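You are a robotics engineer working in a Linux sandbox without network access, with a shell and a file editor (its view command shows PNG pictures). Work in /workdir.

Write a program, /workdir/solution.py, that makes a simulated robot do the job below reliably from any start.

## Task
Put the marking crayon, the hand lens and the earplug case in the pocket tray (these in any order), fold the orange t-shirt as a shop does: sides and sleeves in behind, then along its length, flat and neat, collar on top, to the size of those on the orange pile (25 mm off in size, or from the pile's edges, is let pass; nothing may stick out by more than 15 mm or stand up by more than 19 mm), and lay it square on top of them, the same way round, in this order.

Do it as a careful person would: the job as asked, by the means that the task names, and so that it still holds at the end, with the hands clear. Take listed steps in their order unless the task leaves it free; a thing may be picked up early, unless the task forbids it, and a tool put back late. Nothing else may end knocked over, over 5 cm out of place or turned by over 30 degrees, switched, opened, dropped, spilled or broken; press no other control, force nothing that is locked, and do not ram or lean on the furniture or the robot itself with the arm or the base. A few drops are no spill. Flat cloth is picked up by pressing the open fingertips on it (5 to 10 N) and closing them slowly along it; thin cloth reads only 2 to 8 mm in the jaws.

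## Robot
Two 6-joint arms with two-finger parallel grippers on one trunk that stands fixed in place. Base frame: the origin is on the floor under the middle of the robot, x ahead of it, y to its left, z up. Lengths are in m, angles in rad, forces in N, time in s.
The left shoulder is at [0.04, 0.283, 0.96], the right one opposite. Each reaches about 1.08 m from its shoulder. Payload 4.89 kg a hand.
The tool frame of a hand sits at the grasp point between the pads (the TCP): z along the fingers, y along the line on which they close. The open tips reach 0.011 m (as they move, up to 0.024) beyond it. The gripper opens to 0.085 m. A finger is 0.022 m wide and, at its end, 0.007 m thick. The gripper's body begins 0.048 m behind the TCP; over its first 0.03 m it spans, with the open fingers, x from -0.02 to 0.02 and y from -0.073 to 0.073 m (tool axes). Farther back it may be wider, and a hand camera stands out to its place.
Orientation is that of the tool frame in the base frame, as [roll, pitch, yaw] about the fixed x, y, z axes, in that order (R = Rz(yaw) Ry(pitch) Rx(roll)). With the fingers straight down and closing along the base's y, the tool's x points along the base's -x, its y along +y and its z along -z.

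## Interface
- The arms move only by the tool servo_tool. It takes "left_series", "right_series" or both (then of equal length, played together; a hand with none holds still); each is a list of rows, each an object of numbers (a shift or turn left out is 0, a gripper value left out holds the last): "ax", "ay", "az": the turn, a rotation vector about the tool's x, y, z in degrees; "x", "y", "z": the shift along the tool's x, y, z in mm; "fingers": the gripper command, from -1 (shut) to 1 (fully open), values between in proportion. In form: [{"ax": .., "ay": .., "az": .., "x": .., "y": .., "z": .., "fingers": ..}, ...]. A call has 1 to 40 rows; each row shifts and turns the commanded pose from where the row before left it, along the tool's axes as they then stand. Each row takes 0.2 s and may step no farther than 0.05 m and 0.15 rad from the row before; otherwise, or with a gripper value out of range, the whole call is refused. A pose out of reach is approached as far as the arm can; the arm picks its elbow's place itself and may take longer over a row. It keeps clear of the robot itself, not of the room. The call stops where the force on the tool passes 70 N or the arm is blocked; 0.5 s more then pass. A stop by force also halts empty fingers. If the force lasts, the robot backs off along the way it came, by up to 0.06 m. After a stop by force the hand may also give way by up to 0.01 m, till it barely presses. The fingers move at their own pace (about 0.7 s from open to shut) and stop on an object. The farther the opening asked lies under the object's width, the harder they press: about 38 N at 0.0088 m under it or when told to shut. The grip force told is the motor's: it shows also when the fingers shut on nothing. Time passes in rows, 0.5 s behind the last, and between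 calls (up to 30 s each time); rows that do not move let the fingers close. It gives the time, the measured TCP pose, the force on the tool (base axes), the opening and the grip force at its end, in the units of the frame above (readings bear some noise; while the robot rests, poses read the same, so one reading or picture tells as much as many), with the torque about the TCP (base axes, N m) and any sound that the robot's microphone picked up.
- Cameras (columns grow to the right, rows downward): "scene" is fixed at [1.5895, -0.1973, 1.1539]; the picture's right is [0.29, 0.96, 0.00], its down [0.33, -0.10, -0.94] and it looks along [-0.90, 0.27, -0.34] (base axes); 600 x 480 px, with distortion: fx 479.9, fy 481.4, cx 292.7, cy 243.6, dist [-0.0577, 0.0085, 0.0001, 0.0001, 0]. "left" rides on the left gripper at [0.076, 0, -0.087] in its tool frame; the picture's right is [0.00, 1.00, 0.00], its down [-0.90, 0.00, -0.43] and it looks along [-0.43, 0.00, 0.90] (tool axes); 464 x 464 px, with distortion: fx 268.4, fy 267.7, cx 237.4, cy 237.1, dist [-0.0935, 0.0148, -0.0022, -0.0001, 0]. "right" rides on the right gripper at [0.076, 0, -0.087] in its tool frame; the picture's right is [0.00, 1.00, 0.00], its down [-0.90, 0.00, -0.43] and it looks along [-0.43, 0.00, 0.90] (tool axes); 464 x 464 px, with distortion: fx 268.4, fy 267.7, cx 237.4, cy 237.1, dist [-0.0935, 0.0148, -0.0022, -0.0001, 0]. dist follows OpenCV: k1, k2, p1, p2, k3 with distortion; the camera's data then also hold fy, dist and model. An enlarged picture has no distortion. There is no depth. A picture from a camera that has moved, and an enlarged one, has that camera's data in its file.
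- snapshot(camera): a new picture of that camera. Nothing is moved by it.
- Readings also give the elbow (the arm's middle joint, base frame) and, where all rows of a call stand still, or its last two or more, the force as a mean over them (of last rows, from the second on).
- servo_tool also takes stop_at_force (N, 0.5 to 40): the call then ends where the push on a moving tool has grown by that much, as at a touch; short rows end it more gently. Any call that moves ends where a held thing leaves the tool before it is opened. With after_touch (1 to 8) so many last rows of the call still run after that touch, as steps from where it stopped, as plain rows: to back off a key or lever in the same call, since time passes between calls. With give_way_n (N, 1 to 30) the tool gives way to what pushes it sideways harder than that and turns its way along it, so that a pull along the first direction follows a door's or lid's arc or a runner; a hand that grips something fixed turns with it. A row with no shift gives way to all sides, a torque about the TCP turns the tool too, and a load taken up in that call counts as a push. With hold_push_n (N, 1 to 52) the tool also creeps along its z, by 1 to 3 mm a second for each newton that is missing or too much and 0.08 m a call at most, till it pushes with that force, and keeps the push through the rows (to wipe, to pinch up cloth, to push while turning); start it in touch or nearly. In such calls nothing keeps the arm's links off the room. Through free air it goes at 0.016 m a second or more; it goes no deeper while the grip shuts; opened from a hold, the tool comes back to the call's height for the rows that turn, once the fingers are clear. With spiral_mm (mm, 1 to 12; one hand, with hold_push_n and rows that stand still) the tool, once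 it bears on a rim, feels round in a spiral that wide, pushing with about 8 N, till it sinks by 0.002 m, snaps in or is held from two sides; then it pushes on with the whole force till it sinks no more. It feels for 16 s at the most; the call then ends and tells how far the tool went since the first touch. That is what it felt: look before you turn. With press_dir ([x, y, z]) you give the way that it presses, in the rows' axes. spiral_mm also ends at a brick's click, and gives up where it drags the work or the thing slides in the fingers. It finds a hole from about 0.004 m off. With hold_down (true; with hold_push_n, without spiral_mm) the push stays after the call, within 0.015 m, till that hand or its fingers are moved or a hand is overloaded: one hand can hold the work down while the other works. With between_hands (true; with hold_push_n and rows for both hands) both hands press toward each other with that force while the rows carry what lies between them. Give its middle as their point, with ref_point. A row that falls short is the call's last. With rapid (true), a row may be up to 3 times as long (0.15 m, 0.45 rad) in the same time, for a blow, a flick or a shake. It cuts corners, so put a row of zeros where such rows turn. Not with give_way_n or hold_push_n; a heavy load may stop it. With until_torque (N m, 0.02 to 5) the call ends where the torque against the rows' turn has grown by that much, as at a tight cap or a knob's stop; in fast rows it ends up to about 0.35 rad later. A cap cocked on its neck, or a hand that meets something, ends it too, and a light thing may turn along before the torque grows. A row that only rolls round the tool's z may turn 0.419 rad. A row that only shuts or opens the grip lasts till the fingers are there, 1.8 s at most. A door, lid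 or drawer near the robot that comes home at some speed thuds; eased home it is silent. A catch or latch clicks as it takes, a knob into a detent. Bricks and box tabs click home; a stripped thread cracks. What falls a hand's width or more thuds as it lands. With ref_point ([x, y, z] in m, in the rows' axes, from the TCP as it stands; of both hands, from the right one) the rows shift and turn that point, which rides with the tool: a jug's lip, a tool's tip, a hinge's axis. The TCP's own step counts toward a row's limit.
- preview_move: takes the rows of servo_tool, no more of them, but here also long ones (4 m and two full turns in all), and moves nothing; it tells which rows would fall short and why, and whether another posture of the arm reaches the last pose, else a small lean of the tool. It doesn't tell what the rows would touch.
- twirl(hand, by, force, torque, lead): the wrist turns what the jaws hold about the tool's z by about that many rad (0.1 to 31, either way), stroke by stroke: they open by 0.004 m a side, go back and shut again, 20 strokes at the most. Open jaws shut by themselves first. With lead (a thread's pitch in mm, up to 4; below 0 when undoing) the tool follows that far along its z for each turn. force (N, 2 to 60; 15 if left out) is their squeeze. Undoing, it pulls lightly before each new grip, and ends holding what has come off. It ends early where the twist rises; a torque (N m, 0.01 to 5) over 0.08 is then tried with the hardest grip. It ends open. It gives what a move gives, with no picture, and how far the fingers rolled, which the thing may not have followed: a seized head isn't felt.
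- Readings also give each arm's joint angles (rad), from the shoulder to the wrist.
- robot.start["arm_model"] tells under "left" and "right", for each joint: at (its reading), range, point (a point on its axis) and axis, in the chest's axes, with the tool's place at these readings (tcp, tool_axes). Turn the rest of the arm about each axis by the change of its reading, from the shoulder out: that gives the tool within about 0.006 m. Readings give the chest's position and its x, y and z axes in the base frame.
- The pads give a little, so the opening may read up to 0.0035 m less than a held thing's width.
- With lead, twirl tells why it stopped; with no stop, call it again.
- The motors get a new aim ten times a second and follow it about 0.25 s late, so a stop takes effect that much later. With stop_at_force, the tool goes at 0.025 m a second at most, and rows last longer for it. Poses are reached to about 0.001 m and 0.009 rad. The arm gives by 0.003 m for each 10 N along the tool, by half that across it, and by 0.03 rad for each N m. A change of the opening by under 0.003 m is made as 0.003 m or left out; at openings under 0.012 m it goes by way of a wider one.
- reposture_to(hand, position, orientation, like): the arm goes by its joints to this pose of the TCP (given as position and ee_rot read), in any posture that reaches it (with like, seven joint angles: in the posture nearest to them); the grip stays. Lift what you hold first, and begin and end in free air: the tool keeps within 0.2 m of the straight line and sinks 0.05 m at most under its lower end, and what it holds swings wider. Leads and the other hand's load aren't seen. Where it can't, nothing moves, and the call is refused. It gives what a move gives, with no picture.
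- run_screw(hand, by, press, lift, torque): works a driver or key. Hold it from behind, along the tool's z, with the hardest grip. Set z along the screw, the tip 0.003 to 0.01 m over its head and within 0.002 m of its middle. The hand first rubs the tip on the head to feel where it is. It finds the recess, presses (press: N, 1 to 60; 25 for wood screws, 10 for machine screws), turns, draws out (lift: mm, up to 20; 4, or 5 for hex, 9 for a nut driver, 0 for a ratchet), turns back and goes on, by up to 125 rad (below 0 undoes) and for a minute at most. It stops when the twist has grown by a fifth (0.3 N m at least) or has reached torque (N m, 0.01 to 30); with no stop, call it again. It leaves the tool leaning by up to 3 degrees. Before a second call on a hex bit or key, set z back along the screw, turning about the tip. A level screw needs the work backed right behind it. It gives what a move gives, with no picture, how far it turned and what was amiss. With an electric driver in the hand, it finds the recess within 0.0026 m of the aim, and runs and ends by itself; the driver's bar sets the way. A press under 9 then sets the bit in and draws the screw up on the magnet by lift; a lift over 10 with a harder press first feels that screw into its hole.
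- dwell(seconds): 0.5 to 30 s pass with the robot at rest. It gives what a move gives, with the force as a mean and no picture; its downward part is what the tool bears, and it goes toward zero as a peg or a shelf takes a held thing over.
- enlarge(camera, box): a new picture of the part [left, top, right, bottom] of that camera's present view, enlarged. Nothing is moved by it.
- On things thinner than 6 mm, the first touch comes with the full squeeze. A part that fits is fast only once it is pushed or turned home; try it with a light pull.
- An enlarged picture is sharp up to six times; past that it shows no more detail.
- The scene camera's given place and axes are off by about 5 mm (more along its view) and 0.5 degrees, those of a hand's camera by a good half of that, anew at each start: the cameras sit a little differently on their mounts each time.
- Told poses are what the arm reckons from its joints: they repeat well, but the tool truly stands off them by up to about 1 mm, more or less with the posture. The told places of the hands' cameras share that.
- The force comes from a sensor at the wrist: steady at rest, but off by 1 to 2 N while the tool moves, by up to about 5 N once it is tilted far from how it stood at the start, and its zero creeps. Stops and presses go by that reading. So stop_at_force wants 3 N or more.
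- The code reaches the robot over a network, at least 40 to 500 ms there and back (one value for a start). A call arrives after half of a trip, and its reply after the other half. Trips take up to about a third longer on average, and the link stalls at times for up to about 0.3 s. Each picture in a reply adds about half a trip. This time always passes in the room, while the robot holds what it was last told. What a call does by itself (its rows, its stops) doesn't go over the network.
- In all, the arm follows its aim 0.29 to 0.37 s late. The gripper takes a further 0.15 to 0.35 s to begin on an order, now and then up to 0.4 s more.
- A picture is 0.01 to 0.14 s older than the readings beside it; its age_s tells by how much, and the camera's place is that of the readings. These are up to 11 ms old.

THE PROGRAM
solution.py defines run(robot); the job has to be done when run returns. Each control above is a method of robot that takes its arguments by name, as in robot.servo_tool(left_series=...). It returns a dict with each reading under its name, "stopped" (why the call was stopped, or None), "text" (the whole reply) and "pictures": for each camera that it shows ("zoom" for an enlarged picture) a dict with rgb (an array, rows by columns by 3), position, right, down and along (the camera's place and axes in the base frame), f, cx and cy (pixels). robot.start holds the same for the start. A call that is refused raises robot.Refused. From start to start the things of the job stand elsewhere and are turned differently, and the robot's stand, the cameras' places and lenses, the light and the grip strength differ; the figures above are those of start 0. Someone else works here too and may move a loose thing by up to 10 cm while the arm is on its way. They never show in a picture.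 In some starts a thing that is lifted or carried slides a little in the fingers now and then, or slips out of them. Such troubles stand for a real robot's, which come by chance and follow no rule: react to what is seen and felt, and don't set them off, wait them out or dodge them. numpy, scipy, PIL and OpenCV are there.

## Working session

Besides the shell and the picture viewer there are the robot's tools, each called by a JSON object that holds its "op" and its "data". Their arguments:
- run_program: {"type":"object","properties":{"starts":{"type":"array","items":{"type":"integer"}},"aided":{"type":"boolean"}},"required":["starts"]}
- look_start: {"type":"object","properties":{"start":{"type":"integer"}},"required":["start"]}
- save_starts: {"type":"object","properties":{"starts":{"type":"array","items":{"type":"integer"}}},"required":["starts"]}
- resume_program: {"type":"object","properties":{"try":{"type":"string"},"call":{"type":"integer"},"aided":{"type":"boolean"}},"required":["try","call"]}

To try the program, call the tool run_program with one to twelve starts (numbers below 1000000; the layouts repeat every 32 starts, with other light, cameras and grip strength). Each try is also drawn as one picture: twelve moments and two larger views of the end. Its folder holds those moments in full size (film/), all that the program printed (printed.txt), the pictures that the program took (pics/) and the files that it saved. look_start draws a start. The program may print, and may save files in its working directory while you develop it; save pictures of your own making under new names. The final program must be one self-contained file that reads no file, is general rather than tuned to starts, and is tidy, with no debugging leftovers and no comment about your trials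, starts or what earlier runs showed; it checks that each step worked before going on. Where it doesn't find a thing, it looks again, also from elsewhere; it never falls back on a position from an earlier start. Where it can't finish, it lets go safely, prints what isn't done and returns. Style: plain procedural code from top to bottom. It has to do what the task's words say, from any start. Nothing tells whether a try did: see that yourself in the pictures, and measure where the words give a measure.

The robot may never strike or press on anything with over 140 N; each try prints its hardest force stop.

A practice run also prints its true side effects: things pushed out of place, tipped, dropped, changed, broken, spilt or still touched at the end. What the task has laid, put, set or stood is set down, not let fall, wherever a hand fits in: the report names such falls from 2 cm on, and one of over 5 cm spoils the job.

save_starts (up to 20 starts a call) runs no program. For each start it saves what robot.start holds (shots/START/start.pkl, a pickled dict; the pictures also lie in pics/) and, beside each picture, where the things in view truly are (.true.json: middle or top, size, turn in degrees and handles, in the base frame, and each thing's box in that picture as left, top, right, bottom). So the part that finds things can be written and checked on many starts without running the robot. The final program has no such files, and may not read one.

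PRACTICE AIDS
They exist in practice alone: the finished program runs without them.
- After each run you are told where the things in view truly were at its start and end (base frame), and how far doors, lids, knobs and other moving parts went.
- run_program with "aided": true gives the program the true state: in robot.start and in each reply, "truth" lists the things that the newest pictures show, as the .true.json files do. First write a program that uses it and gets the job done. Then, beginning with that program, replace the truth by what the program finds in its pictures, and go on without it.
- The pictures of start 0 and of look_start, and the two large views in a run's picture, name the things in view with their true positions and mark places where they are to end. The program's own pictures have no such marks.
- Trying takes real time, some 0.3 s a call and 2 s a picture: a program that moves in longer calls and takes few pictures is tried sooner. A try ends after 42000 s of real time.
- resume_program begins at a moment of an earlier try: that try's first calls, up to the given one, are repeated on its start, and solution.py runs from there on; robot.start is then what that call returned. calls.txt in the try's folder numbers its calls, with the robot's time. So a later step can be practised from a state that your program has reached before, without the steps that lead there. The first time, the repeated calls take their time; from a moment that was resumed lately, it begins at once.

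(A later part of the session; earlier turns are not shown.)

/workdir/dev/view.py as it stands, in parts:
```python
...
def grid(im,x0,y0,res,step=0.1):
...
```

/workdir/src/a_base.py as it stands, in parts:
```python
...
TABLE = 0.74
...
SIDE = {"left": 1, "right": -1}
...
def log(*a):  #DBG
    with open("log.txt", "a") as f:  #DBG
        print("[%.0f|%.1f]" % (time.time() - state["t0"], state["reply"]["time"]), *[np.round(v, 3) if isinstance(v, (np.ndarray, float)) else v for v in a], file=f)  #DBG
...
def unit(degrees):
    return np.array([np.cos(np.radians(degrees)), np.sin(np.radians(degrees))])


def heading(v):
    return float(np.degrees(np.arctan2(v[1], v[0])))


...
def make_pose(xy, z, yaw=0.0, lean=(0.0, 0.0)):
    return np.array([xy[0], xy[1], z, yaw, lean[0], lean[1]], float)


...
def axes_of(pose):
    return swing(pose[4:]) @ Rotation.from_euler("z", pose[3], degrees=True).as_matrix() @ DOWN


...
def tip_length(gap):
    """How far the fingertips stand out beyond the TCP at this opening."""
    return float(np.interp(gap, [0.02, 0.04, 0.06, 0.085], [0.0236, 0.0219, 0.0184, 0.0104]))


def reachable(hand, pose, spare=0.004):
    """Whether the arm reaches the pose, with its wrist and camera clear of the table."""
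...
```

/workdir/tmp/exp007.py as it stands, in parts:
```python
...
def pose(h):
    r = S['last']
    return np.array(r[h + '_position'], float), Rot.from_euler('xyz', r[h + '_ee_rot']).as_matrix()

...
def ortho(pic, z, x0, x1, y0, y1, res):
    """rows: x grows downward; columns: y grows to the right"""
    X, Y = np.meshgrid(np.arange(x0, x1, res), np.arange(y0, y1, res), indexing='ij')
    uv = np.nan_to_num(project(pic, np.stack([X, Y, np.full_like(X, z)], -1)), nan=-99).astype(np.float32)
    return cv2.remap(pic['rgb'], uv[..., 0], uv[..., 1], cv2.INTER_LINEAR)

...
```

View /workdir/tmp/a.png

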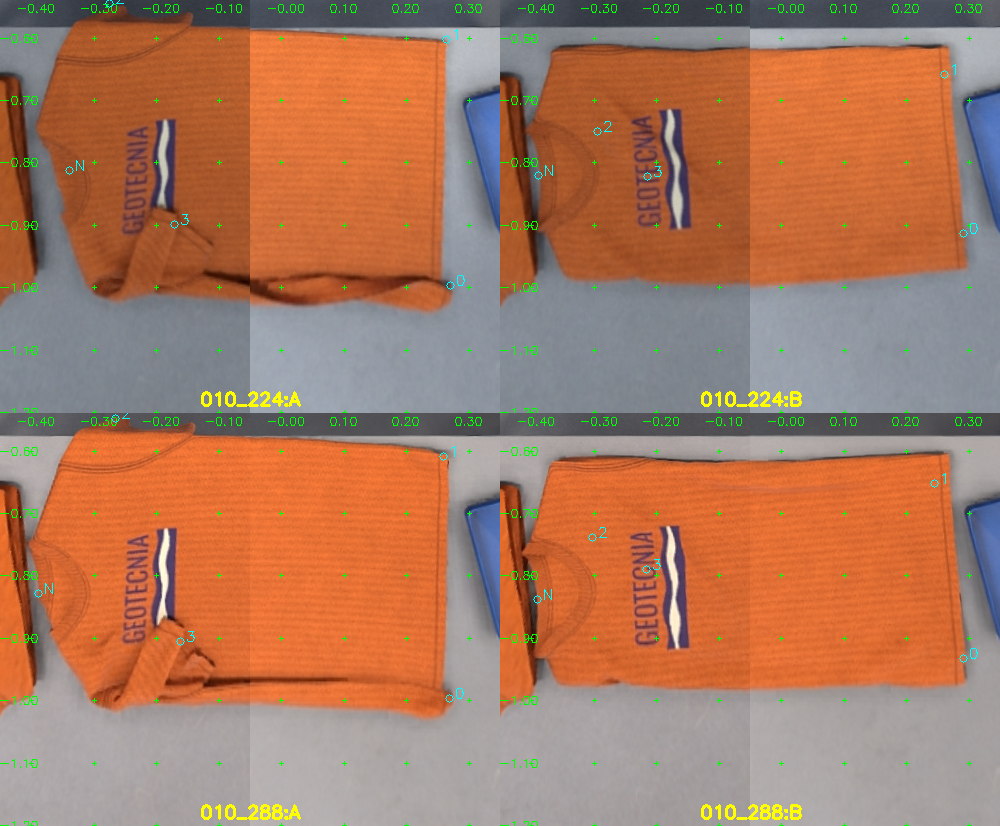

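View /workdir/start0/pics/000_scene.png

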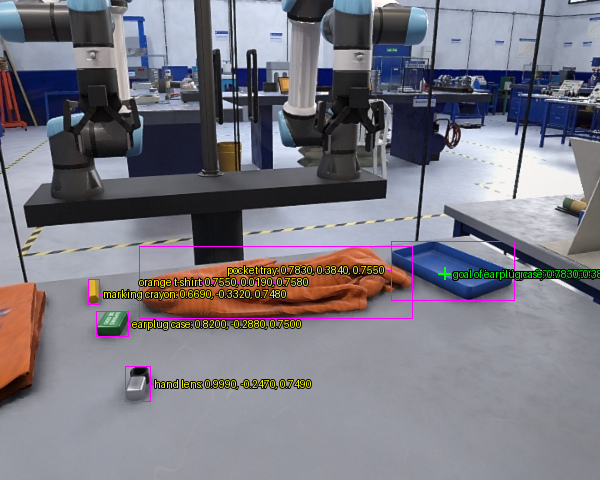

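```bash
cd /workdir; for s in 224 288; do grep -E "\] (A|B|C|held|shut|down|c2hang|c2mid|c2laid|near line|hem line) " runs/010_start$s/log.txt | cut -c1-330; echo; done; python3 - <<'E'
import json,glob,numpy as np
rows=[]
for n in range(32):
    T={}
    for f in glob.glob(f'shots/{n}/pics/*.true.json'):
        d=json.load(open(f)); d=d if isinstance(d,list) else d.get('things',d)
        for t in d: T.setdefault(t['name'],t)
    if n==0: print(T.keys(), T.get('pocket tray'))
    g=lambda k:(np.round(T[k].get('centre',T[k].get('middle',[0,0]))[:2],2).tolist() if k in T else None)
    print(n,g('pocket tray'),round(T['pocket tray'].get('yaw',0)) if 'pocket tray' in T else None,g('orange t-shirt'),g('folded orange t-shirt'),g('marking crayon'),g('earplug case'),g('hand lens'))
E
```

```text
[563|46.8] held l [0.804 0.255 0.787] F[0.6, -0.2, -0.4] g4.8/32 | r [ 0.715 -0.14   0.803] F[0.7, -0.2, -1.0] g6.7/20
[1269|70.7] A l [0.66  0.152 1.22 ] F[0.9, 0.3, 0.0] g85.1/0 | r [ 0.659 -0.249  1.22 ] F[1.1, 0.0, -0.8] g85.1/0 [[0.997, 0.271, 0.747], [0.603, 0.265, 0.742], [0.545, -0.274, 0.651], [0.9, -0.171, 0.76]] [0.813, -0.338, 0.742] 0.78
[1269|70.7] near line 176.517 -0.587 [0.665 0.245] [ 0.63  -0.343]
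[1334|79.6] down l [0.666 0.246 0.764] F[-1.3, 0.1, 10.9] g40.6/2 | r [ 0.631 -0.343  0.764] F[-1.8, 0.1, 13.3] g40.6/2
[1558|85.8] shut l [0.667 0.245 0.766] F[0.7, -0.6, 14.8] g3.8/10 | r [ 0.631 -0.342  0.766] F[-0.2, -0.4, 15.3] g3.8/32
[1669|88.7] held l [0.666 0.246 0.78 ] F[1.0, -0.2, -0.8] g2.9/32 | r [ 0.63  -0.343  0.78 ] F[-1.2, 0.5, 0.0] g3.5/32
[1809|92.5] c2hang l [0.797 0.248 1.284] F[0.4, -0.5, -0.3] g2.9/32 | r [ 0.798 -0.349  1.284] F[0.8, -0.2, -1.4] g3.5/32 [[0.815, 0.296, 0.867], [0.791, 0.26, 1.215], [0.781, -0.304, 1.116], [0.801, -0.201, 0.741]] [0.792, -0.381, 1.061] 1.274
[1905|95.6] c2mid l [0.893 0.248 1.026] F[1.0, -1.3, -0.1] g2.9/32 | r [ 0.893 -0.348  1.025] F[0.4, 0.4, 0.3] g3.5/32 [[1.004, 0.288, 0.742], [0.89, 0.261, 0.957], [0.87, -0.305, 0.86], [0.849, -0.222, 0.743]] [0.938, -0.386, 0.808] 1.015
[2067|100.1] c2laid l [0.609 0.247 0.775] F[1.2, -1.2, 1.2] g2.9/32 | r [ 0.61  -0.346  0.774] F[1.2, 0.1, 0.4] g3.5/32 [[0.913, 0.291, 0.742], [0.654, 0.262, 0.751], [0.75, -0.294, 0.741], [0.822, -0.214, 0.741]] [0.82, -0.388, 0.742] 0.766
[2173|107.8] B l [0.66  0.149 1.219] F[0.4, 0.0, 0.2] g84.8/0 | r [ 0.66  -0.249  1.22 ] F[0.2, -0.4, 0.4] g85.1/0 [[0.913, 0.291, 0.742], [0.659, 0.261, 0.753], [0.75, -0.294, 0.741], [0.822, -0.214, 0.741]] [0.821, -0.388, 0.742] 0.765
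[2289|118.2] down l [0.899 0.273 0.765] F[0.8, 0.8, 9.3] g41.3/2 | r [ 0.904 -0.343  0.764] F[-2.5, 0.6, 10.7] g40.3/2
[2512|124.3] shut l [0.899 0.273 0.767] F[2.6, -1.0, 13.1] g6.1/8 | r [ 0.904 -0.344  0.766] F[0.1, 1.0, 15.0] g5.8/5
[2608|127.3] held l [0.898 0.273 0.782] F[0.3, 0.2, -0.3] g3.2/32 | r [ 0.903 -0.343  0.78 ] F[0.5, 0.8, -0.5] g3.5/29
[2962|142.9] C l [0.66  0.152 1.219] F[0.3, -0.2, 0.7] g85.1/0 | r [ 0.661 -0.249  1.219] F[-0.5, -0.4, 0.5] g85.1/0 [[0.871, 0.296, 0.753], [0.672, 0.257, 0.745], [0.755, -0.291, 0.741], [0.808, -0.183, 0.741]] [0.812, -0.383, 0.742] 0.772
[2962|142.9] hem line 90.0 -0.38 [ 0.874 -0.015] [ 0.648 -0.015]
[3034|154.7] down l [ 0.874 -0.015  0.765] F[0.3, 0.2, 3.0] g50.6/0 | r [ 0.648 -0.015  0.766] F[-0.2, 0.3, 1.9] g49.9/1
[3245|160.7] shut l [ 0.875 -0.016  0.768] F[0.6, -1.0, 7.5] g7.7/21 | r [ 0.648 -0.015  0.768] F[1.7, 0.7, 6.5] g7.0/14
[3335|163.1] held l [ 0.874 -0.015  0.786] F[0.4, 0.2, 0.2] g7.0/20 | r [ 0.648 -0.015  0.786] F[0.7, 1.0, -0.3] g6.7/12
[3800|193.2] down l [0.5   0.599 1.08 ] F[0.2, 0.4, 0.7] g84.8/0 | r [ 0.768 -0.16   0.772] F[-0.6, 0.7, 2.4] g50.6/1
[3883|197.1] shut l [0.5   0.599 1.08 ] F[0.3, 0.2, 0.4] g84.8/0 | r [ 0.768 -0.16   0.774] F[-1.1, -0.2, 6.2] g9.3/32
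[3938|200.1] held l [0.5   0.599 1.08 ] F[0.0, 0.4, 0.3] g84.8/0 | r [ 0.768 -0.16   0.793] F[0.2, 0.3, -0.8] g9.0/31

[562|45.1] held l [0.803 0.255 0.787] F[-0.2, 0.2, 0.0] g4.3/38 | r [ 0.715 -0.141  0.804] F[0.1, 0.2, -0.6] g5.1/38
[1213|65.6] A l [0.66  0.151 1.22 ] F[-0.2, -0.3, -0.5] g85.3/0 | r [ 0.66  -0.25   1.219] F[0.3, 0.3, -0.6] g84.8/0 [[0.997, 0.27, 0.742], [0.61, 0.26, 0.748], [0.548, -0.265, 0.648], [0.906, -0.162, 0.76]] [0.829, -0.389, 0.742] 0.777
[1213|65.6] near line 176.186 -0.579 [0.659 0.249] [ 0.619 -0.339]
[1276|73.3] down l [0.658 0.25  0.765] F[-1.0, 0.3, 4.8] g40.0/1 | r [ 0.619 -0.338  0.765] F[-0.7, -0.1, 4.3] g40.0/1
[1489|79.1] shut l [0.659 0.249 0.766] F[0.8, -1.4, 8.7] g4.1/38 | r [ 0.62  -0.339  0.766] F[0.1, 0.0, 8.5] g3.2/10
[1587|81.8] held l [0.658 0.249 0.784] F[0.3, 0.0, -0.4] g4.1/38 | r [ 0.619 -0.339  0.785] F[-0.2, -0.1, -0.5] g2.4/38
[1717|85.4] c2hang l [0.798 0.247 1.284] F[-0.2, -0.3, -0.7] g4.1/38 | r [ 0.795 -0.348  1.285] F[0.1, 0.8, -1.2] g2.4/38 [[0.806, 0.295, 0.853], [0.793, 0.253, 1.223], [0.777, -0.309, 1.121], [0.797, -0.198, 0.741]] [0.796, -0.389, 1.048] 1.273
[1813|88.8] c2mid l [0.894 0.25  1.025] F[-0.2, -0.6, -1.1] g4.1/38 | r [ 0.895 -0.348  1.025] F[0.3, 0.8, -1.0] g2.4/38 [[1.003, 0.284, 0.742], [0.895, 0.256, 0.965], [0.877, -0.306, 0.863], [0.827, -0.221, 0.742]] [0.963, -0.393, 0.801] 1.016
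[1975|93.4] c2laid l [0.611 0.248 0.774] F[0.6, 0.4, 1.0] g4.1/38 | r [ 0.609 -0.347  0.775] F[1.6, 0.8, -0.4] g2.4/38 [[0.933, 0.292, 0.742], [0.651, 0.248, 0.745], [0.739, -0.302, 0.741], [0.789, -0.216, 0.741]] [0.836, -0.389, 0.752] 0.767
[2079|100.0] B l [0.659 0.151 1.221] F[0.0, 0.3, -0.4] g85.3/0 | r [ 0.663 -0.251  1.22 ] F[0.1, 0.2, -0.2] g85.3/0 [[0.933, 0.291, 0.742], [0.653, 0.246, 0.747], [0.74, -0.302, 0.741], [0.79, -0.216, 0.741]] [0.839, -0.39, 0.749] 0.767
[2181|108.0] down l [0.89  0.273 0.765] F[-1.0, 0.4, 7.0] g40.0/1 | r [ 0.904 -0.343  0.765] F[-1.2, 0.0, 7.1] g40.5/2
[2401|113.8] shut l [0.89  0.273 0.767] F[-0.1, 0.7, 10.0] g3.5/38 | r [ 0.905 -0.343  0.767] F[1.1, 0.6, 9.8] g4.3/8
[2513|117.3] held l [0.889 0.272 0.783] F[-0.3, -0.2, -0.4] g2.7/38 | r [ 0.904 -0.343  0.783] F[0.2, -0.1, -0.2] g4.1/5
[2793|129.8] C l [0.658 0.152 1.22 ] F[0.4, -0.3, 0.2] g85.3/0 | r [ 0.66  -0.252  1.221] F[0.4, 0.2, -0.3] g85.3/0 [[0.771, 0.289, 0.742], [0.659, 0.248, 0.745], [0.74, -0.299, 0.741], [0.804, -0.204, 0.741]] [0.817, -0.381, 0.742] 0.771
[2793|129.8] hem line 90.546 -0.387 [ 0.864 -0.014] [ 0.646 -0.016]
[2853|137.0] down l [ 0.864 -0.014  0.767] F[-0.4, 0.1, 0.7] g50.0/0 | r [ 0.646 -0.016  0.769] F[-0.3, -0.3, 1.3] g50.5/0
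[3046|142.9] shut l [ 0.865 -0.015  0.77 ] F[-1.4, -0.2, 5.6] g7.6/19 | r [ 0.646 -0.016  0.771] F[0.3, -0.3, 3.0] g4.3/38
[3116|144.9] held l [ 0.864 -0.014  0.788] F[-0.1, -0.2, -0.9] g6.7/16 | r [ 0.646 -0.016  0.791] F[0.1, -0.1, -0.1] g4.1/38
[3747|181.0] down l [0.499 0.6   1.081] F[0.0, -0.1, -0.1] g85.3/0 | r [ 0.735 -0.222  0.774] F[-0.1, 0.0, 0.7] g50.5/0
[3845|186.8] shut l [0.499 0.6   1.081] F[0.4, -0.2, 0.0] g85.3/0 | r [ 0.735 -0.222  0.775] F[0.0, -0.1, 0.9] g3.5/11
[3890|189.4] held l [0.499 0.6   1.081] F[0.0, 0.0, -0.2] g85.3/0 | r [ 0.735 -0.222  0.797] F[0.2, -0.3, -0.2] g3.2/38

dict_keys(['marking crayon', 'pocket tray', 'hand lens', 'earplug case', 'orange t-shirt']) {'name': 'pocket tray', 'top': [0.783, 0.384, 0.744], 'size': [0.134, 0.214], 'yaw': -75.0}
0 [0, 0] -75 [0.76, 0.02] None [0.67, -0.33] [0.82, -0.29] [1.0, -0.25]
1 [0, 0] -81 [0.78, 0.07] None [0.76, -0.28] [0.91, -0.21] [1.08, -0.19]
2 [0, 0] -117 [0.84, 0.04] [0.8, -0.51] [0.68, -0.24] [0.8, -0.27] [0.91, -0.16]
3 [0, 0] -95 [0.78, -0.17] None [0.67, -0.46] [0.78, -0.48] [0.92, -0.37]
4 [0, 0] -80 [0.8, -0.08] None [0.77, -0.4] [0.95, -0.34] [0.96, -0.44]
5 None None [0.77, 0.3] [0.82, -0.28] [0.68, -0.03] [0.88, 0.04] [0.96, 0.02]
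6 [0, 0] -93 [0.88, 0.02] [0.96, -0.58] [0.72, -0.33] [0.82, -0.34] [0.95, -0.3]
7 [0, 0] -74 [0.75, -0.09] None [0.69, -0.41] [0.88, -0.46] [0.88, -0.39]
8 [0, 0] -88 [0.79, -0.13] None [0.7, -0.44] [0.87, -0.5] [0.95, -0.47]
9 [0, 0] -66 [0.8, 0.01] None [0.69, -0.31] [0.88, -0.34] [0.93, -0.28]
10 [0, 0] -73 [0.81, 0.06] [0.82, -0.53] [0.68, -0.25] [0.74, -0.27] [0.99, -0.25]
11 [0, 0] -69 [0.74, -0.04] [0.81, -0.65] [0.71, -0.42] [0.83, -0.42] [0.94, -0.4]
12 [0, 0] -68 [0.77, 0.0] [0.86, -0.6] [0.64, -0.24] [0.73, -0.33] [0.95, -0.3]
13 [0, 0] -101 [0.77, 0.02] None [0.66, -0.26] [0.89, -0.26] [1.02, -0.24]
14 [0, 0] -83 [0.75, 0.11] [0.89, -0.45] [0.66, -0.17] [0.8, -0.2] [0.88, -0.12]
15 [0, 0] -82 [0.78, 0.02] None [0.64, -0.24] [0.7, -0.37] [0.92, -0.34]
16 [0, 0] -95 [0.8, -0.08] [0.87, -0.64] [0.72, -0.41] [0.86, -0.43] [0.95, -0.37]
17 [0, 0] -77 [0.85, -0.1] None [0.86, -0.38] [0.96, -0.36] [1.07, -0.37]
18 [0, 0] -62 [0.88, -0.11] [0.88, -0.68] [0.74, -0.41] [0.84, -0.44] [0.97, -0.44]
19 [0, 0] -80 [0.77, -0.1] None [0.65, -0.3] [0.92, -0.33] [0.93, -0.43]
20 [0, 0] -89 [0.82, 0.01] None [0.68, -0.28] [0.76, -0.33] [0.95, -0.34]
21 [0, 0] -91 [0.71, -0.09] None [0.7, -0.43] [0.88, -0.33] [0.96, -0.41]
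22 [0, 0] -89 [0.81, 0.07] None [0.68, -0.24] [0.86, -0.24] [0.98, -0.16]
23 [0, 0] -76 [0.84, -0.03] None [0.73, -0.3] [0.73, -0.38] [0.95, -0.38]
24 [0, 0] -94 [0.79, 0.01] None [0.71, -0.3] [0.86, -0.24] [0.95, -0.34]
25 [0, 0] -97 [0.8, 0.02] None [0.76, -0.35] [0.98, -0.3] [0.89, -0.21]
26 [0, 0] -77 [0.79, -0.06] None [0.65, -0.3] [0.87, -0.33] [0.94, -0.38]
27 [0, 0] -102 [0.8, -0.04] None [0.7, -0.32] [0.84, -0.41] [0.95, -0.25]
28 [0, 0] -69 [0.8, -0.14] None [0.7, -0.45] [0.85, -0.48] [0.96, -0.41]
29 [0, 0] -115 [0.82, 0.02] [0.85, -0.56] [0.66, -0.29] [0.84, -0.31] [0.85, -0.25]
30 [0, 0] -97 [0.77, -0.06] None [0.66, -0.4] [0.86, -0.32] [0.96, -0.24]
31 [0, 0] -112 [0.79, 0.02] None [0.64, -0.34] [0.81, -0.32] [0.96, -0.29]
```

```bash
cd /workdir; cat dev/view.py | head -60; python3 - <<'E'
import numpy as np
G={}; exec(open('/workdir/src/a_base.py').read(),G)
globals().update(G)
def need(hand,x,y,z,yaw,toward=None):
    for a in range(0,91):
        t=heading(np.array([x,y])-[0.06,0.29*SIDE[hand]]) if toward is None else toward
        p=make_pose((x,y),z,yaw,a*unit(t)); p[:3]-=0.0236*axes_of(p)[:,2]
        if reachable(hand,p): return a
    return -1
for yaw in (-90,90):
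  print('left yaw',yaw,'z=1.16; cols x=.85 .88 .91 .94 .97 1.0')
  for y in (0.1,0,-0.05,-0.1,-0.15,-0.2,-0.25,-0.3):
    print(y,[need('left',x,y,1.16,yaw) for x in (.85,.88,.91,.94,.97,1.0)])
E
```

```text
import sys; sys.path.insert(0,'/workdir/dev')
from lib0 import *
def grid(im,x0,y0,res,step=0.1):
    im=im[:,:,::-1].copy()
    for x in np.arange(np.ceil(x0/step)*step,x0+im.shape[0]*res,step):
        r=int(round((x-x0)/res)); cv2.line(im,(0,r),(8,r),(0,255,0),1); cv2.putText(im,'%.2f'%x,(10,r+4),0,0.4,(0,255,0),1)
        for y in np.arange(np.ceil(y0/step)*step,y0+im.shape[1]*res,step):
            cv2.drawMarker(im,(int(round((y-y0)/res)),r),(0,255,0),cv2.MARKER_CROSS,5,1)
    for y in np.arange(np.ceil(y0/step)*step,y0+im.shape[1]*res,step):
        c=int(round((y-y0)/res)); cv2.putText(im,'%.2f'%y,(c-15,12),0,0.4,(0,255,0),1)
    return im
def mark(im,truth,x0,y0,res):
    for t in truth or []:
        if t['name']=='orange t-shirt':
            for k,p in enumerate(t['own_corners']+[t['neck']]):
                c=(int((p[1]-y0)/res),int((p[0]-x0)/res)); cv2.circle(im,c,4,(255,255,0),1); cv2.putText(im,'0123N'[k],(c[0]+5,c[1]),0,0.5,(255,255,0),1)
def top(f,z=0.745,box=(0.5,1.3,-0.8,0.7),res=0.0015):
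    pic,truth=pickle.load(open(f,'rb'))
    im=grid(ortho(pic,z,*box,res),box[0],box[2],res); mark(im,truth,box[0],box[2],res)
    return im
left yaw -90 z=1.16; cols x=.85 .88 .91 .94 .97 1.0
0.1 [13, 18, 23, 29, 34, 40]
0 [21, 26, 31, 36, 42, 49]
-0.05 [25, 30, 35, 41, 48, 56]
-0.1 [30, 35, 41, 47, 55, 66]
-0.15 [36, 41, 48, 55, 66, -1]
-0.2 [43, 49, 56, 68, -1, -1]
-0.25 [51, 59, 72, -1, -1, -1]
-0.3 [63, -1, -1, -1, -1, -1]
left yaw 90 z=1.16; cols x=.85 .88 .91 .94 .97 1.0
0.1 [13, 18, 23, 29, 34, 40]
0 [21, 26, 31, 36, 42, 49]
-0.05 [25, 30, 35, 41, 48, 56]
-0.1 [30, 35, 41, 47, 55, 66]
-0.15 [36, 41, 48, 55, 66, -1]
-0.2 [43, 49, 56, 68, -1, -1]
-0.25 [51, 59, 72, -1, -1, -1]
-0.3 [63, -1, -1, -1, -1, -1]
```

```bash
cd /workdir; python3 - <<'E'
import pickle,cv2,numpy as np,glob
ims=[]
for s in (224,288):
    p=pickle.load(open(glob.glob(f'runs/010_start{s}/p*_B_scene.pkl')[0],'rb'))[0]
    im=p['rgb'][:,:,::-1]
    m=cv2.inRange(cv2.cvtColor(im.copy(),cv2.COLOR_BGR2HSV),(2,110,40),(17,255,255))>0
    ims.append(cv2.resize(im[225:400,0:480],None,fx=2.4,fy=2.4,interpolation=cv2.INTER_CUBIC))
cv2.imwrite('tmp/a.png',np.vstack(ims))
E
python3 - <<'E'
import json,glob,numpy as np
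out=[]
for n in range(32):
    T={}
    for f in glob.glob(f'/workdir/shots/{n}/pics/*.true.json'):
        d=json.load(open(f)); d=d if isinstance(d,list) else d.get('things',d)
        for t in d: T.setdefault(t['name'],t)
    t=T.get('pocket tray')
    if t:
        a=np.radians(t['yaw']); h=abs(np.sin(a))*0.07+abs(np.cos(a))*0.11
        out.append((n,round(t['top'][0],2),round(t['top'][1]-h,2)))
print(sorted(out,key=lambda r:r[2]))
E
```

```text
[(3, 0.71, np.float64(0.12)), (8, 0.85, np.float64(0.13)), (28, 0.88, np.float64(0.14)), (17, 0.83, np.float64(0.17)), (18, 0.87, np.float64(0.17)), (4, 0.83, np.float64(0.18)), (16, 0.72, np.float64(0.18)), (7, 0.77, np.float64(0.2)), (19, 0.74, np.float64(0.22)), (21, 0.72, np.float64(0.23)), (27, 0.84, np.float64(0.23)), (11, 0.74, np.float64(0.24)), (23, 0.79, np.float64(0.24)), (26, 0.8, np.float64(0.25)), (30, 0.76, np.float64(0.25)), (15, 0.74, np.float64(0.27)), (20, 0.8, np.float64(0.28)), (29, 0.88, np.float64(0.28)), (31, 0.83, np.float64(0.28)), (0, 0.78, np.float64(0.29)), (9, 0.8, np.float64(0.29)), (12, 0.78, np.float64(0.29)), (13, 0.82, np.float64(0.29)), (25, 0.84, np.float64(0.3)), (6, 0.82, np.float64(0.31)), (10, 0.89, np.float64(0.33)), (2, 0.79, np.float64(0.34)), (24, 0.77, np.float64(0.34)), (1, 0.79, np.float64(0.35)), (22, 0.71, np.float64(0.38)), (14, 0.84, np.float64(0.41))]
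```

View /workdir/tmp/a.png

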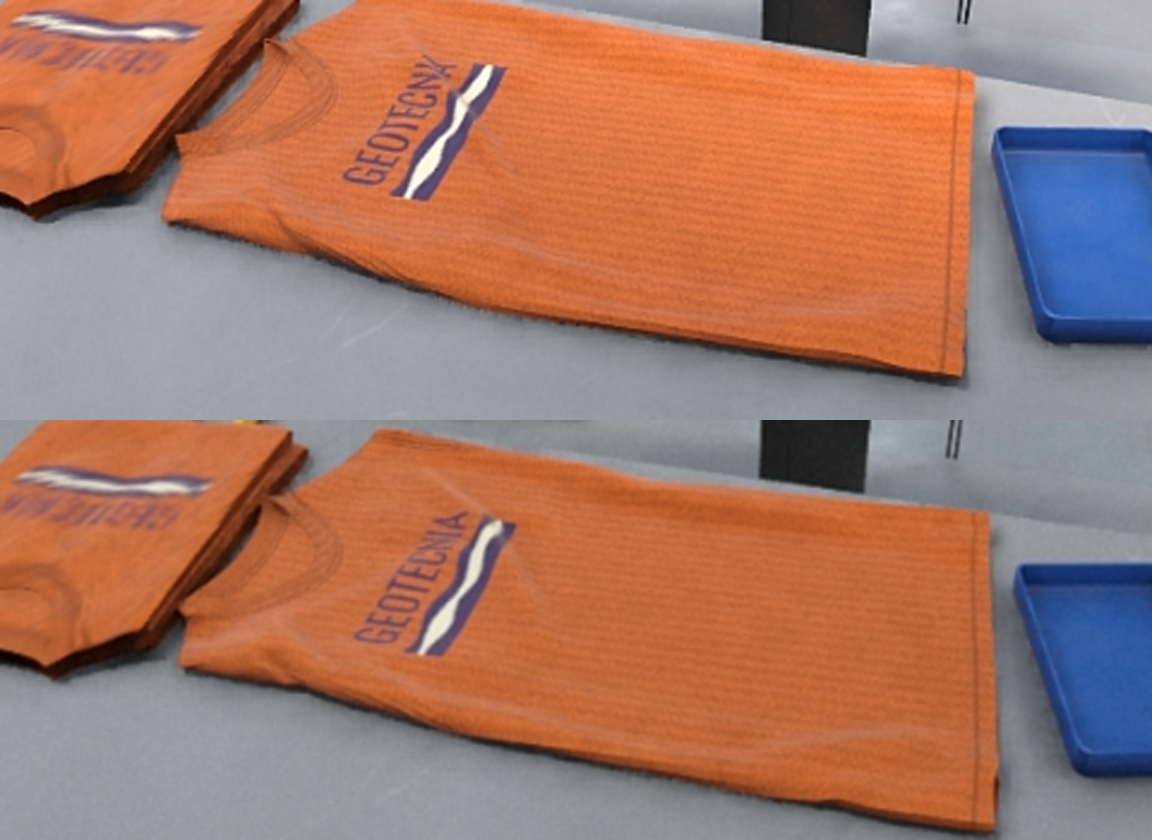

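```bash
cd /workdir; cat src/x2.py | head -60; cat runs/011_start0/log.txt | grep -v -E "SHORT|STOP" | cut -c1-260 | head -40
```

```text
def rows_to(hand, poses):
    before, rows = where(hand), []
    for pose in poses:
        axes = axes_of(before)
        shift = axes.T @ (pose[:3] - before[:3]) * 1000
        turn = Rotation.from_matrix(axes.T @ axes_of(pose)).as_rotvec(degrees=True)
        rows.append({k: float(v) for k, v in zip(("x", "y", "z", "ax", "ay", "az"), np.r_[shift, turn])}); before = pose
    return rows


def run(robot):
    state.update(robot=robot, reply=robot.start, t0=time.time())
    state["aim"] = {h: measured(h) for h in HANDS}
    v = int(os.getcwd().split("start")[-1]) // 32
    if v < 2:
        far, near = ("left", "right") if v == 0 else ("right", "left")
        for y in ((-0.08, 0.1) if v == 0 else (-0.05, -0.35)):
            for z, fl, nl in ((0.86, 0, 0), (0.86, 0, 15), (0.86, 12, 15), (0.86, 12, 25), (1.15, 28, 25), (1.15, 28, 38)):
                if v == 1 and z > 1: continue
                a = make_pose((0.87, y), z, 0, (fl, 0)); b = make_pose((0.56, y), z, 0, (nl, 0))
                move({far: [a], near: [b]}, 0.1, rapid=True, gaps={h: 0.04 for h in HANDS}); move({far: [a], near: [b]})
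                r = robot.preview_move(**{near + "_series": rows_to(near, [b + [0.01 * k, 0, 0, 0, 0, 0] for k in range(1, 21)])})
                log(far, y, z, fl, nl, np.round(where(far), 2), r["text"][:330].replace("\n", " "))
        return
    def look(tag):
        travel({"right": make_pose((0.66, -0.42), 1.22, 0, (12, 0))}); state["tag"] = tag
        view = top_view(picture("right"), TABLE + 0.032); film(tag)
        cv2.imwrite(tag + ".png", np.clip(view["rgb"][..., ::-1] * 170, 0, 255).astype(np.uint8))
        log([(t["centre"], t["yaw"]) for t in state["truth"] if t["name"].startswith("folded") and "centre" in t])
    look("E0")
    if v == 2:
        p = make_pose((0.85, -0.74), 0.757, 90)
        travel({"right": p}, {"right": FULL_GAP}); move({"right": [p + [0, 0.1, 0, 0, 0, 0]]}, 0.015); log("push", st())
        move({"right": [p + [0, 0.08, 0, 0, 0, 0]]}); look("E1")
        p = make_pose((0.85, -0.30), 0.757, 90)
        travel({"right": p}); move({"right": [p + [0, -0.1, 0, 0, 0, 0]]}, 0.015); log("push", st())
        move({"right": [p + [0, -0.08, 0, 0, 0, 0]]}); look("E2")
    else:
        for k, (n, d) in enumerate(((8, (-0.05, 0)), (20, (0.05, 0)))):
            p = make_pose((0.85 - 0.05 * k, -0.54), 0.795, 0)
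            travel({"right": p}, {"right": FULL_GAP}); play({"right": [where("right")] * 5}, hold_push_n=n); log("press", st())
            move({"right": [where("right") + np.r_[d, 0, 0, 0, 0]]}, 0.01, hold_push_n=n); log("drag", st()); look("E%d" % (k + 1))
left_position: [0.8437, -0.0472, 0.8759]
left_ee_rot: [-3.14, 0.002, 3.142]
left_wrist_force: [0.0, 0.1, -0.4]
left_torque: [-0.02, 0.0, 0.0
left_position: [0.8439, -0.0483, 0.8749]
left_ee_rot: [-3.138, 0.005, 3.141]
left_wrist_force: [-0.5, -0.1, -0.4]
left_torque: [0.01, -0.06,
[4|3.4] left -0.08 0.86 0 0 [ 0.84 -0.05  0.88 -0.03  0.29 -0.21] right hand would fall short: row 16, 17, 18, 19, 20 (row 16: the arm would meet the other arm; short by 0.01 m and 0.0 rad; no clear posture reaches the last pose from here; it does with the too
left_position: [0.8446, -0.0497, 0.8738]
left_ee_rot: [-3.136, 0.009, -3.142]
left_wrist_force: [0.2, 0.5, -0.2]
left_torque: [-0.07, 0.04, 
left_position: [0.8448, -0.051, 0.8723]
left_ee_rot: [-3.134, 0.011, -3.141]
left_wrist_force: [0.0, 0.4, -0.3]
left_torque: [-0.05, 0.02, -
[7|5.3] left -0.08 0.86 0 15 [ 0.84 -0.05  0.87  0.03  0.63 -0.43] every row is in reach
[10|7.3] left -0.08 0.86 12 15 [ 0.87 -0.08  0.86 -0.07 12.38  0.19] right hand would fall short: row 15, 16, 17, 18, 19, 20 (row 15: the arm would meet the other arm; short by 0.01 m and 0.0 rad; no clear posture reaches the last pose from here; it does with 
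[12|9.4] left -0.08 0.86 12 25 [ 0.87 -0.08  0.86  0.02 11.8  -0.08] right hand would fall short: row 19, 20 (row 19: the arm would meet the other arm; short by 0.01 m and 0.0 rad; no clear posture reaches the last pose from here; it does with the tool turned 
left_position: [0.867, -0.0791, 1.0641]
left_ee_rot: [-3.142, 0.414, 3.138]
left_wrist_force: [0.2, 0.2, -1.4]
left_torque: [-0.03, -0.04, 
left_position: [0.8665, -0.0783, 1.0743]
left_ee_rot: [-3.137, 0.426, 3.14]
left_wrist_force: [-0.2, 0.2, -1.5]
left_torque: [-0.01, -0.1, 
[16|11.8] left -0.08 1.15 28 25 [ 0.87 -0.08  1.07 -0.15 24.41 -0.31] right hand would fall short: row 8, 9, 10, 11, 12, 13, 14, 15, 16, 17, 18, 19, 20 (row 8: the arm would meet the other arm; short by 0.006 m and 0.0 rad; no clear posture reaches the last po
left_position: [0.8658, -0.0779, 1.0844]
left_ee_rot: [-3.133, 0.438, 3.142]
left_wrist_force: [0.0, 0.4, -1.3]
left_torque: [-0.04, -0.05,
left_position: [0.8647, -0.0768, 1.0949]
left_ee_rot: [-3.136, 0.452, 3.14]
left_wrist_force: [-0.1, 0.3, -1.4]
left_torque: [-0.02, -0.09,
[19|13.9] left -0.08 1.15 28 38 [ 0.86 -0.08  1.1  -0.16 25.9  -0.37] right hand would fall short: row 11, 12, 13, 14, 15, 16, 17, 18, 19, 20 (row 11: the arm would meet the other arm; short by 0.01 m and 0.0 rad; no clear posture reaches the last pose from he
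[23|16.7] left 0.1 0.86 0 0 [ 0.87  0.1   0.86 -0.09  0.11 -0.03] right hand would fall short: row 12, 13, 14, 15, 16, 17, 18, 19, 20 (row 12: the arm would meet the other arm; short by 0.009 m and 0.0 rad; no clear posture reaches the last pose from here; it 
[26|18.6] left 0.1 0.86 0 15 [ 0.87  0.1   0.86  0.43 -0.29  0.2 ] right hand would fall short: row 18, 19, 20 (row 18: the arm would meet the other arm; short by 0.008 m and 0.0 rad; no clear posture reaches the last pose from here; it does with the tool turn
```

```bash
cd /workdir; cat > dev/caps.py <<'E'
import numpy as np
G={}; exec(open('/workdir/src/a_base.py').read(),G); globals().update({k:v for k,v in G.items() if not k.startswith('__')})
def balls(hand,pose):
    axes=axes_of(pose); base=np.array([0.06,0.42*SIDE[hand],0.96]); offset=-0.133*SIDE[hand]
    wrist=pose[:3]-0.242*axes[:,2]; w=wrist-base; radius=np.hypot(w[0],w[1])
    across=np.r_[unit(heading(w)-np.degrees(np.arcsin(offset/radius))+90),0]
    outward=np.cross(axes[:,2],across); outward/=np.linalg.norm(outward)
    w2=wrist-0.1*outward; fe=w2-offset*across
    d=fe-base; L=min(np.linalg.norm(d),0.8169); a=(0.425**2-0.392**2+L*L)/(2*L); u=d/np.linalg.norm(d)
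    up=np.cross(u,across); up*=np.sign(up[2]); elbow=base+a*u+np.sqrt(max(0.425**2-a*a,0))*up
    S=[(pose[:3]+0.02*axes[:,2],pose[:3]-0.05*axes[:,2],0.02),(pose[:3]-0.07*axes[:,2],wrist-0.02*axes[:,2],0.042),
       (pose[:3]+axes@[0.076,0,-0.087],pose[:3]+axes@[0.076,0,-0.12],0.025),(wrist+0.02*outward,w2,0.042),(w2,fe,0.042),(fe,elbow,0.042)]
    return np.array([np.r_[p+(q-p)*t,r,i] for i,(p,q,r) in enumerate(S) for t in np.linspace(0,1,12)])
def clearance(l,r,why=False):
    A,B=balls('left',l),balls('right',r)
    D=np.linalg.norm(A[:,None,:3]-B[None,:,:3],axis=2)-A[:,None,3]-B[None,:,3]
    i,j=np.unravel_index(D.argmin(),D.shape)
    return (round(D.min(),3),int(A[i,4]),int(B[j,4])) if why else D.min()
if __name__=='__main__':
    import re
    for line in open('/workdir/runs/011_start0/log.txt'):
        m=re.match(r'\[\S+\] left (\S+) (\S+) (\S+) (\S+) \[(.*?)\] (.*)',line)
        if m:
            y,z,fl,nl=map(float,m.groups()[:4]); far=np.array(m.group(5).split(),float); k=re.search(r'\(row (\d+)',m.group(6)); k=int(k.group(1))-1 if k else 20
            print(y,z,fl,nl,k,clearance(far,make_pose((0.56+0.01*k,y),z,0,(nl,0)),True))
E
python3 dev/caps.py
```

```text
-0.08 0.86 0.0 0.0 15 (np.float64(-0.016), 3, 3)
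-0.08 0.86 0.0 15.0 20 (np.float64(-0.025), 2, 1)
-0.08 0.86 12.0 15.0 14 (np.float64(0.0), 3, 3)
-0.08 0.86 12.0 25.0 18 (np.float64(0.0), 2, 1)
-0.08 1.15 28.0 25.0 7 (np.float64(0.02), 3, 1)
-0.08 1.15 28.0 38.0 10 (np.float64(0.014), 3, 1)
0.1 0.86 0.0 0.0 11 (np.float64(0.002), 3, 3)
0.1 0.86 0.0 15.0 17 (np.float64(0.006), 3, 3)
0.1 0.86 12.0 15.0 12 (np.float64(0.01), 3, 3)
0.1 0.86 12.0 25.0 15 (np.float64(0.019), 3, 3)
0.1 1.15 28.0 25.0 6 (np.float64(0.035), 3, 1)
0.1 1.15 28.0 38.0 9 (np.float64(0.037), 3, 1)
```

```bash
cd /workdir; cat > tmp/t.py <<'E'
import sys; sys.path.insert(0,'/workdir/dev')
from caps import *
def tips(hand,xy,h,yaw,toward,least=0,gap=0.04):
    for a in range(least,76):
        pose=make_pose(xy,TABLE+h,yaw,a*unit(toward)); axes=axes_of(pose)
        pose[:3]-=tip_length(gap)*axes[:,2]; pose[2]+=0.011*abs(axes[2,0])+(gap/2+0.007)*abs(axes[2,1])
        if reachable(hand,pose): return pose,a
    return None,-1
for xf in (0.86,0.905):
  for y in (-0.2,-0.1,-0.03,0.05,0.25):
    s=f'{xf} {y}: '
    for fy in (0,-20,-35):
        l,a=tips('left',(xf,y),0.005,fy,fy)
        s+=f' | far yaw{fy} lean{a}:'
        if l is None: continue
        for ny,nl in ((0,15),(0,25),(0,35),(25,25)):
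            r,b=tips('right',(xf-0.226,y),0.005,ny,ny,nl)
            s+=' %4.0f'%(clearance(l,r)*1000) if r is not None and b==nl else '    x'
    print(s)
print('lift h=.42')
for xc in (0.74,0.68,0.62):
  for y in (-0.2,-0.1,0,0.1):
    s=f'{xc} {y}: '
    for turn in (0,20,45,90):
      s+=f' | turn{turn}:'
      for ll,rl in ((0,25),(25,25),(35,35)):
        d=0.113*unit(turn)
        l,a=tips('left',np.array([xc,y])+d,0.42,turn,-50,ll,0); r,b=tips('right',np.array([xc,y])-d,0.42,turn,45,rl,0)
        s+=' %3.0f(%d)'%(clearance(l,r)*1000,a) if r is not None and l is not None else '    x'
    print(s)
E
python3 tmp/t.py
```

```text
0.86 -0.2:  | far yaw0 lean30:    1   25   48   37 | far yaw-20 lean24:   45   69   91   82 | far yaw-35 lean22:   71   94  115  107
0.86 -0.1:  | far yaw0 lean9:   67  105  117  102 | far yaw-20 lean8:   76  115  127  116 | far yaw-35 lean8:   82  124  140  131
0.86 -0.03:  | far yaw0 lean0:  101  123  137  120 | far yaw-20 lean0:  101  129  142  129 | far yaw-35 lean0:  101  141  153  142
0.86 0.05:  | far yaw0 lean0:   99  123  137  120 | far yaw-20 lean0:   99  129  142  129 | far yaw-35 lean0:   99  141  153  141
0.86 0.25:  | far yaw0 lean0:   74   94  119  120 | far yaw-20 lean0:   74   94  119  128 | far yaw-35 lean0:   74   94  119  128
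0.905 -0.2:  | far yaw0 lean-1: | far yaw-20 lean-1: | far yaw-35 lean33:   60   75   90   91
0.905 -0.1:  | far yaw0 lean20:   29   59   86   66 | far yaw-20 lean17:   52   83  108   92 | far yaw-35 lean17:   66   97  121  107
0.905 -0.03:  | far yaw0 lean10:   58  101  115  100 | far yaw-20 lean9:   67  110  125  114 | far yaw-35 lean9:   74  116  139  122
0.905 0.05:  | far yaw0 lean1:   93  121  135  118 | far yaw-20 lean1:   94  127  140  127 | far yaw-35 lean1:   94  128  142  138
0.905 0.25:  | far yaw0 lean0:   63   77   99  117 | far yaw-20 lean0:   63   77   99  117 | far yaw-35 lean0:   63   77   99  117
lift h=.42
0.74 -0.2:  | turn0:  84(45)  84(45)  83(45) | turn20: 114(38) 114(38) 113(38) | turn45: 135(29) 135(29) 148(35) | turn90: 134(13) 155(25) 182(35)
0.74 -0.1:  | turn0:  89(33)  89(33)  93(35) | turn20: 113(27) 113(27) 115(35) | turn45: 130(19) 133(25) 148(35) | turn90: 119(3) 155(25) 182(35)
0.74 0:  | turn0:  95(23)  93(25)  93(35) | turn20: 114(19) 113(25) 115(35) | turn45: 127(11) 133(25) 148(35) | turn90: 114(0) 155(25) 182(35)
0.74 0.1:  | turn0: 100(16)  93(25)  93(35) | turn20: 116(12) 113(25) 115(35) | turn45: 125(5) 133(25) 148(35) | turn90: 114(0) 155(25) 182(35)
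0.68 -0.2:  | turn0:  89(34)  89(34)  93(35) | turn20: 113(28) 113(28) 115(35) | turn45: 131(20) 133(25) 148(35) | turn90: 122(5) 155(25) 182(35)
0.68 -0.1:  | turn0:  95(23)  93(25)  93(35) | turn20: 114(18) 113(25) 115(35) | turn45: 126(10) 133(25) 148(35) | turn90: 114(0) 155(25) 182(35)
0.68 0:  | turn0: 102(13)  93(25)  93(35) | turn20: 117(9) 113(25) 115(35) | turn45: 124(1) 133(25) 148(35) | turn90: 114(0) 155(25) 182(35)
0.68 0.1:  | turn0: 109(5)  93(25)  93(35) | turn20: 120(1) 113(25) 115(35) | turn45: 124(0) 133(25) 148(35) | turn90: 114(0) 155(25) 182(35)
0.62 -0.2:  | turn0:  93(25)  93(25)  93(35) | turn20: 114(19) 113(25) 115(35) | turn45: 127(11) 133(25) 148(35) | turn90: 114(0) 155(25) 182(35)
0.62 -0.1:  | turn0: 101(14)  93(25)  93(35) | turn20: 117(9) 113(25) 115(35) | turn45: 124(0) 133(25) 148(35) | turn90: 114(0) 155(25) 182(35)
0.62 0:  | turn0: 110(4)  93(25)  93(35) | turn20: 121(0) 113(25) 115(35) | turn45: 124(0) 133(25) 148(35) | turn90: 114(0) 155(25) 182(35)
0.62 0.1:  | turn0: 114(0)  93(25)  93(35) | turn20: 121(0) 113(25) 115(35) | turn45: 124(0) 133(25) 148(35) | turn90: 114(0) 155(25) 182(35)
```

```bash
cd /workdir; cat > tmp/t.py <<'E'
import sys,glob,pickle; sys.path.insert(0,'/workdir/dev')
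from view import *
G={}; exec(open('/workdir/src/a_base.py').read()+open('/workdir/src/b_vision.py').read(),G)
ims=[]
for s,t in ((64,'E0'),(64,'E1')):
    pic,truth=pickle.load(open(glob.glob(f'runs/011_start{s}/p*_{t}_right.pkl')[0],'rb'))
    print([t for t in truth if 'folded' in t['name']], G['find_pile'](pic))
    ims.append(grid(ortho(pic,0.776,0.62,1.1,-0.75,-0.3,0.0008),0.62,-0.75,0.0008,0.05))
cv2.imwrite('tmp/a.png',np.hstack(ims))
import json
for n in range(32):
    for f in glob.glob(f'/workdir/shots/{n}/pics/*.true.json'):
        for t in json.load(open(f)):
            if 'folded' in t['name']: print(n,f[-20:],t)
E
python3 tmp/t.py | cut -c1-250 | head -20
```

```text
[] {'centre': array([ 0.83559412, -0.54594055]), 'length': 0.36219354248046876, 'width': 0.28477963256835936, 'heading': 5.710593223571777}
[] {'centre': array([ 0.84568085, -0.4893822 ]), 'length': 0.36389865112304687, 'width': 0.27958609008789065, 'heading': 2.12109637260437}Traceback (most recent call last):
  File "/workdir/tmp/t.py", line 14, in <module>
    if 'folded' in t['name']: print(n,f[-20:],t)
                   ~^^^^^^^^
TypeError: string indices must be integers, not 'str'
```

View /workdir/tmp/a.png

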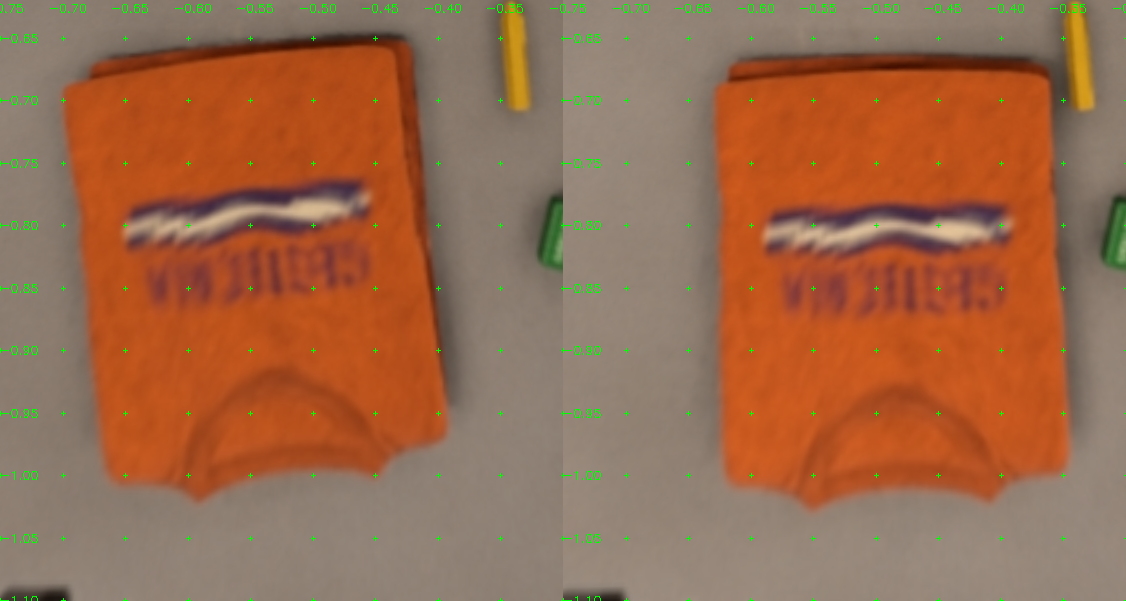

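```bash
cd /workdir
cat > tmp/t.py <<'E'
import json,glob,numpy as np
def T(n):
    out={}
    for f in glob.glob(f'/workdir/shots/{n}/pics/*.true.json'):
        d=json.load(open(f)); d=d if isinstance(d,list) else d.get('things',d)
        for t in d: out.setdefault(t['name'],t)
    return out
for n in range(32):
    t=T(n)
    if n==0: print([t[k] for k in ('marking crayon','earplug case','hand lens','orange t-shirt')])
    print(n,[round((t[k]['yaw']+90)%180-90) for k in ('marking crayon','earplug case','hand lens') if k in t], end='; ')
E
python3 tmp/t.py; cat > tmp/t.py <<'E'
import sys,glob,pickle; sys.path.insert(0,'/workdir/dev')
from view import *
ims=[]
for s in (1,3,4,5,6,14,17,20,22,25,28,29):
    pic,truth=pickle.load(open(f'runs/007_start{s}/o_r.pkl','rb'))
    c=[t for t in truth if t['name']=='orange t-shirt'][0]['centre']
    im=ortho(pic,0.75,0.58,1.16,c[1]-0.62,c[1]-0.0,0.002)[:,:,::-1].copy(); cv2.putText(im,str(s),(5,20),0,0.6,(0,255,255),2); ims.append(im[:290,:310])
cv2.imwrite('tmp/a.png',np.vstack([np.hstack(ims[i:i+4]) for i in (0,4,8)]))
E
python3 tmp/t.py
```

```text
[{'name': 'marking crayon', 'centre': [0.669, -0.332, 0.748], 'size': [0.019, 0.09, 0.016], 'yaw': -85.0, 'tilt': 0, 'foot_top_z': [0.74, 0.756], 'box': [88, 279, 99, 304]}, {'name': 'earplug case', 'centre': [0.82, -0.288, 0.75], 'size': [0.055, 0.038, 0.02], 'yaw': -13.0, 'tilt': 0, 'foot_top_z': [0.74, 0.76], 'box': [96, 311, 128, 336]}, {'name': 'hand lens', 'centre': [0.999, -0.247, 0.749], 'size': [0.025, 0.055, 0.018], 'yaw': -101.0, 'tilt': 0, 'foot_top_z': [0.74, 0.758], 'box': [125, 366, 150, 401]}, {'name': 'orange t-shirt', 'centre': [0.755, 0.019, 0.758], 'corners': [[0.72, -0.233, 0.764], [0.778, -0.234, 0.769], [0.825, 0.267, 0.75], [0.644, 0.268, 0.75]], 'top_z':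 0.807, 'own_corners': [[0.799, 0.279, 0.742], [0.816, 0.214, 0.742], [0.855, 0.137, 0.773], [0.681, 0.019, 0.768]], 'lies_open': 0.28, 'neck': [0.793, -0.131, 0.755], 'box': [139, 246, 412, 318]}]
0 [-85, -13, 79]; 1 [-32, 62, 72]; 2 [73, 24, -80]; 3 [79, -30, 50]; 4 [-49, -89, -64]; 5 [-11, 15, -53]; 6 [-66, -61, -18]; 7 [-18, 3, 37]; 8 [-89, -71, 42]; 9 [-49, 4, 66]; 10 [4, 23, 56]; 11 [74, -43, 65]; 12 [38, 46, 56]; 13 [-56, -70, 11]; 14 [-59, -18, -10]; 15 [43, 4, -81]; 16 [-34, -4, -1]; 17 [-85, 8, -76]; 18 [-48, 29, 19]; 19 [5, -4, -17]; 20 [54, -4, -28]; 21 [74, -17, -65]; 22 [-82, 17, -6]; 23 [-68, -88, 58]; 24 [20, -12, 50]; 25 [-71, -89, -56]; 26 [-60, -5, 16]; 27 [-74, 59, 49]; 28 [-3, 28, 44]; 29 [-61, -23, -86]; 30 [85, -25, 60]; 31 [-77, 81, 39]; 
```

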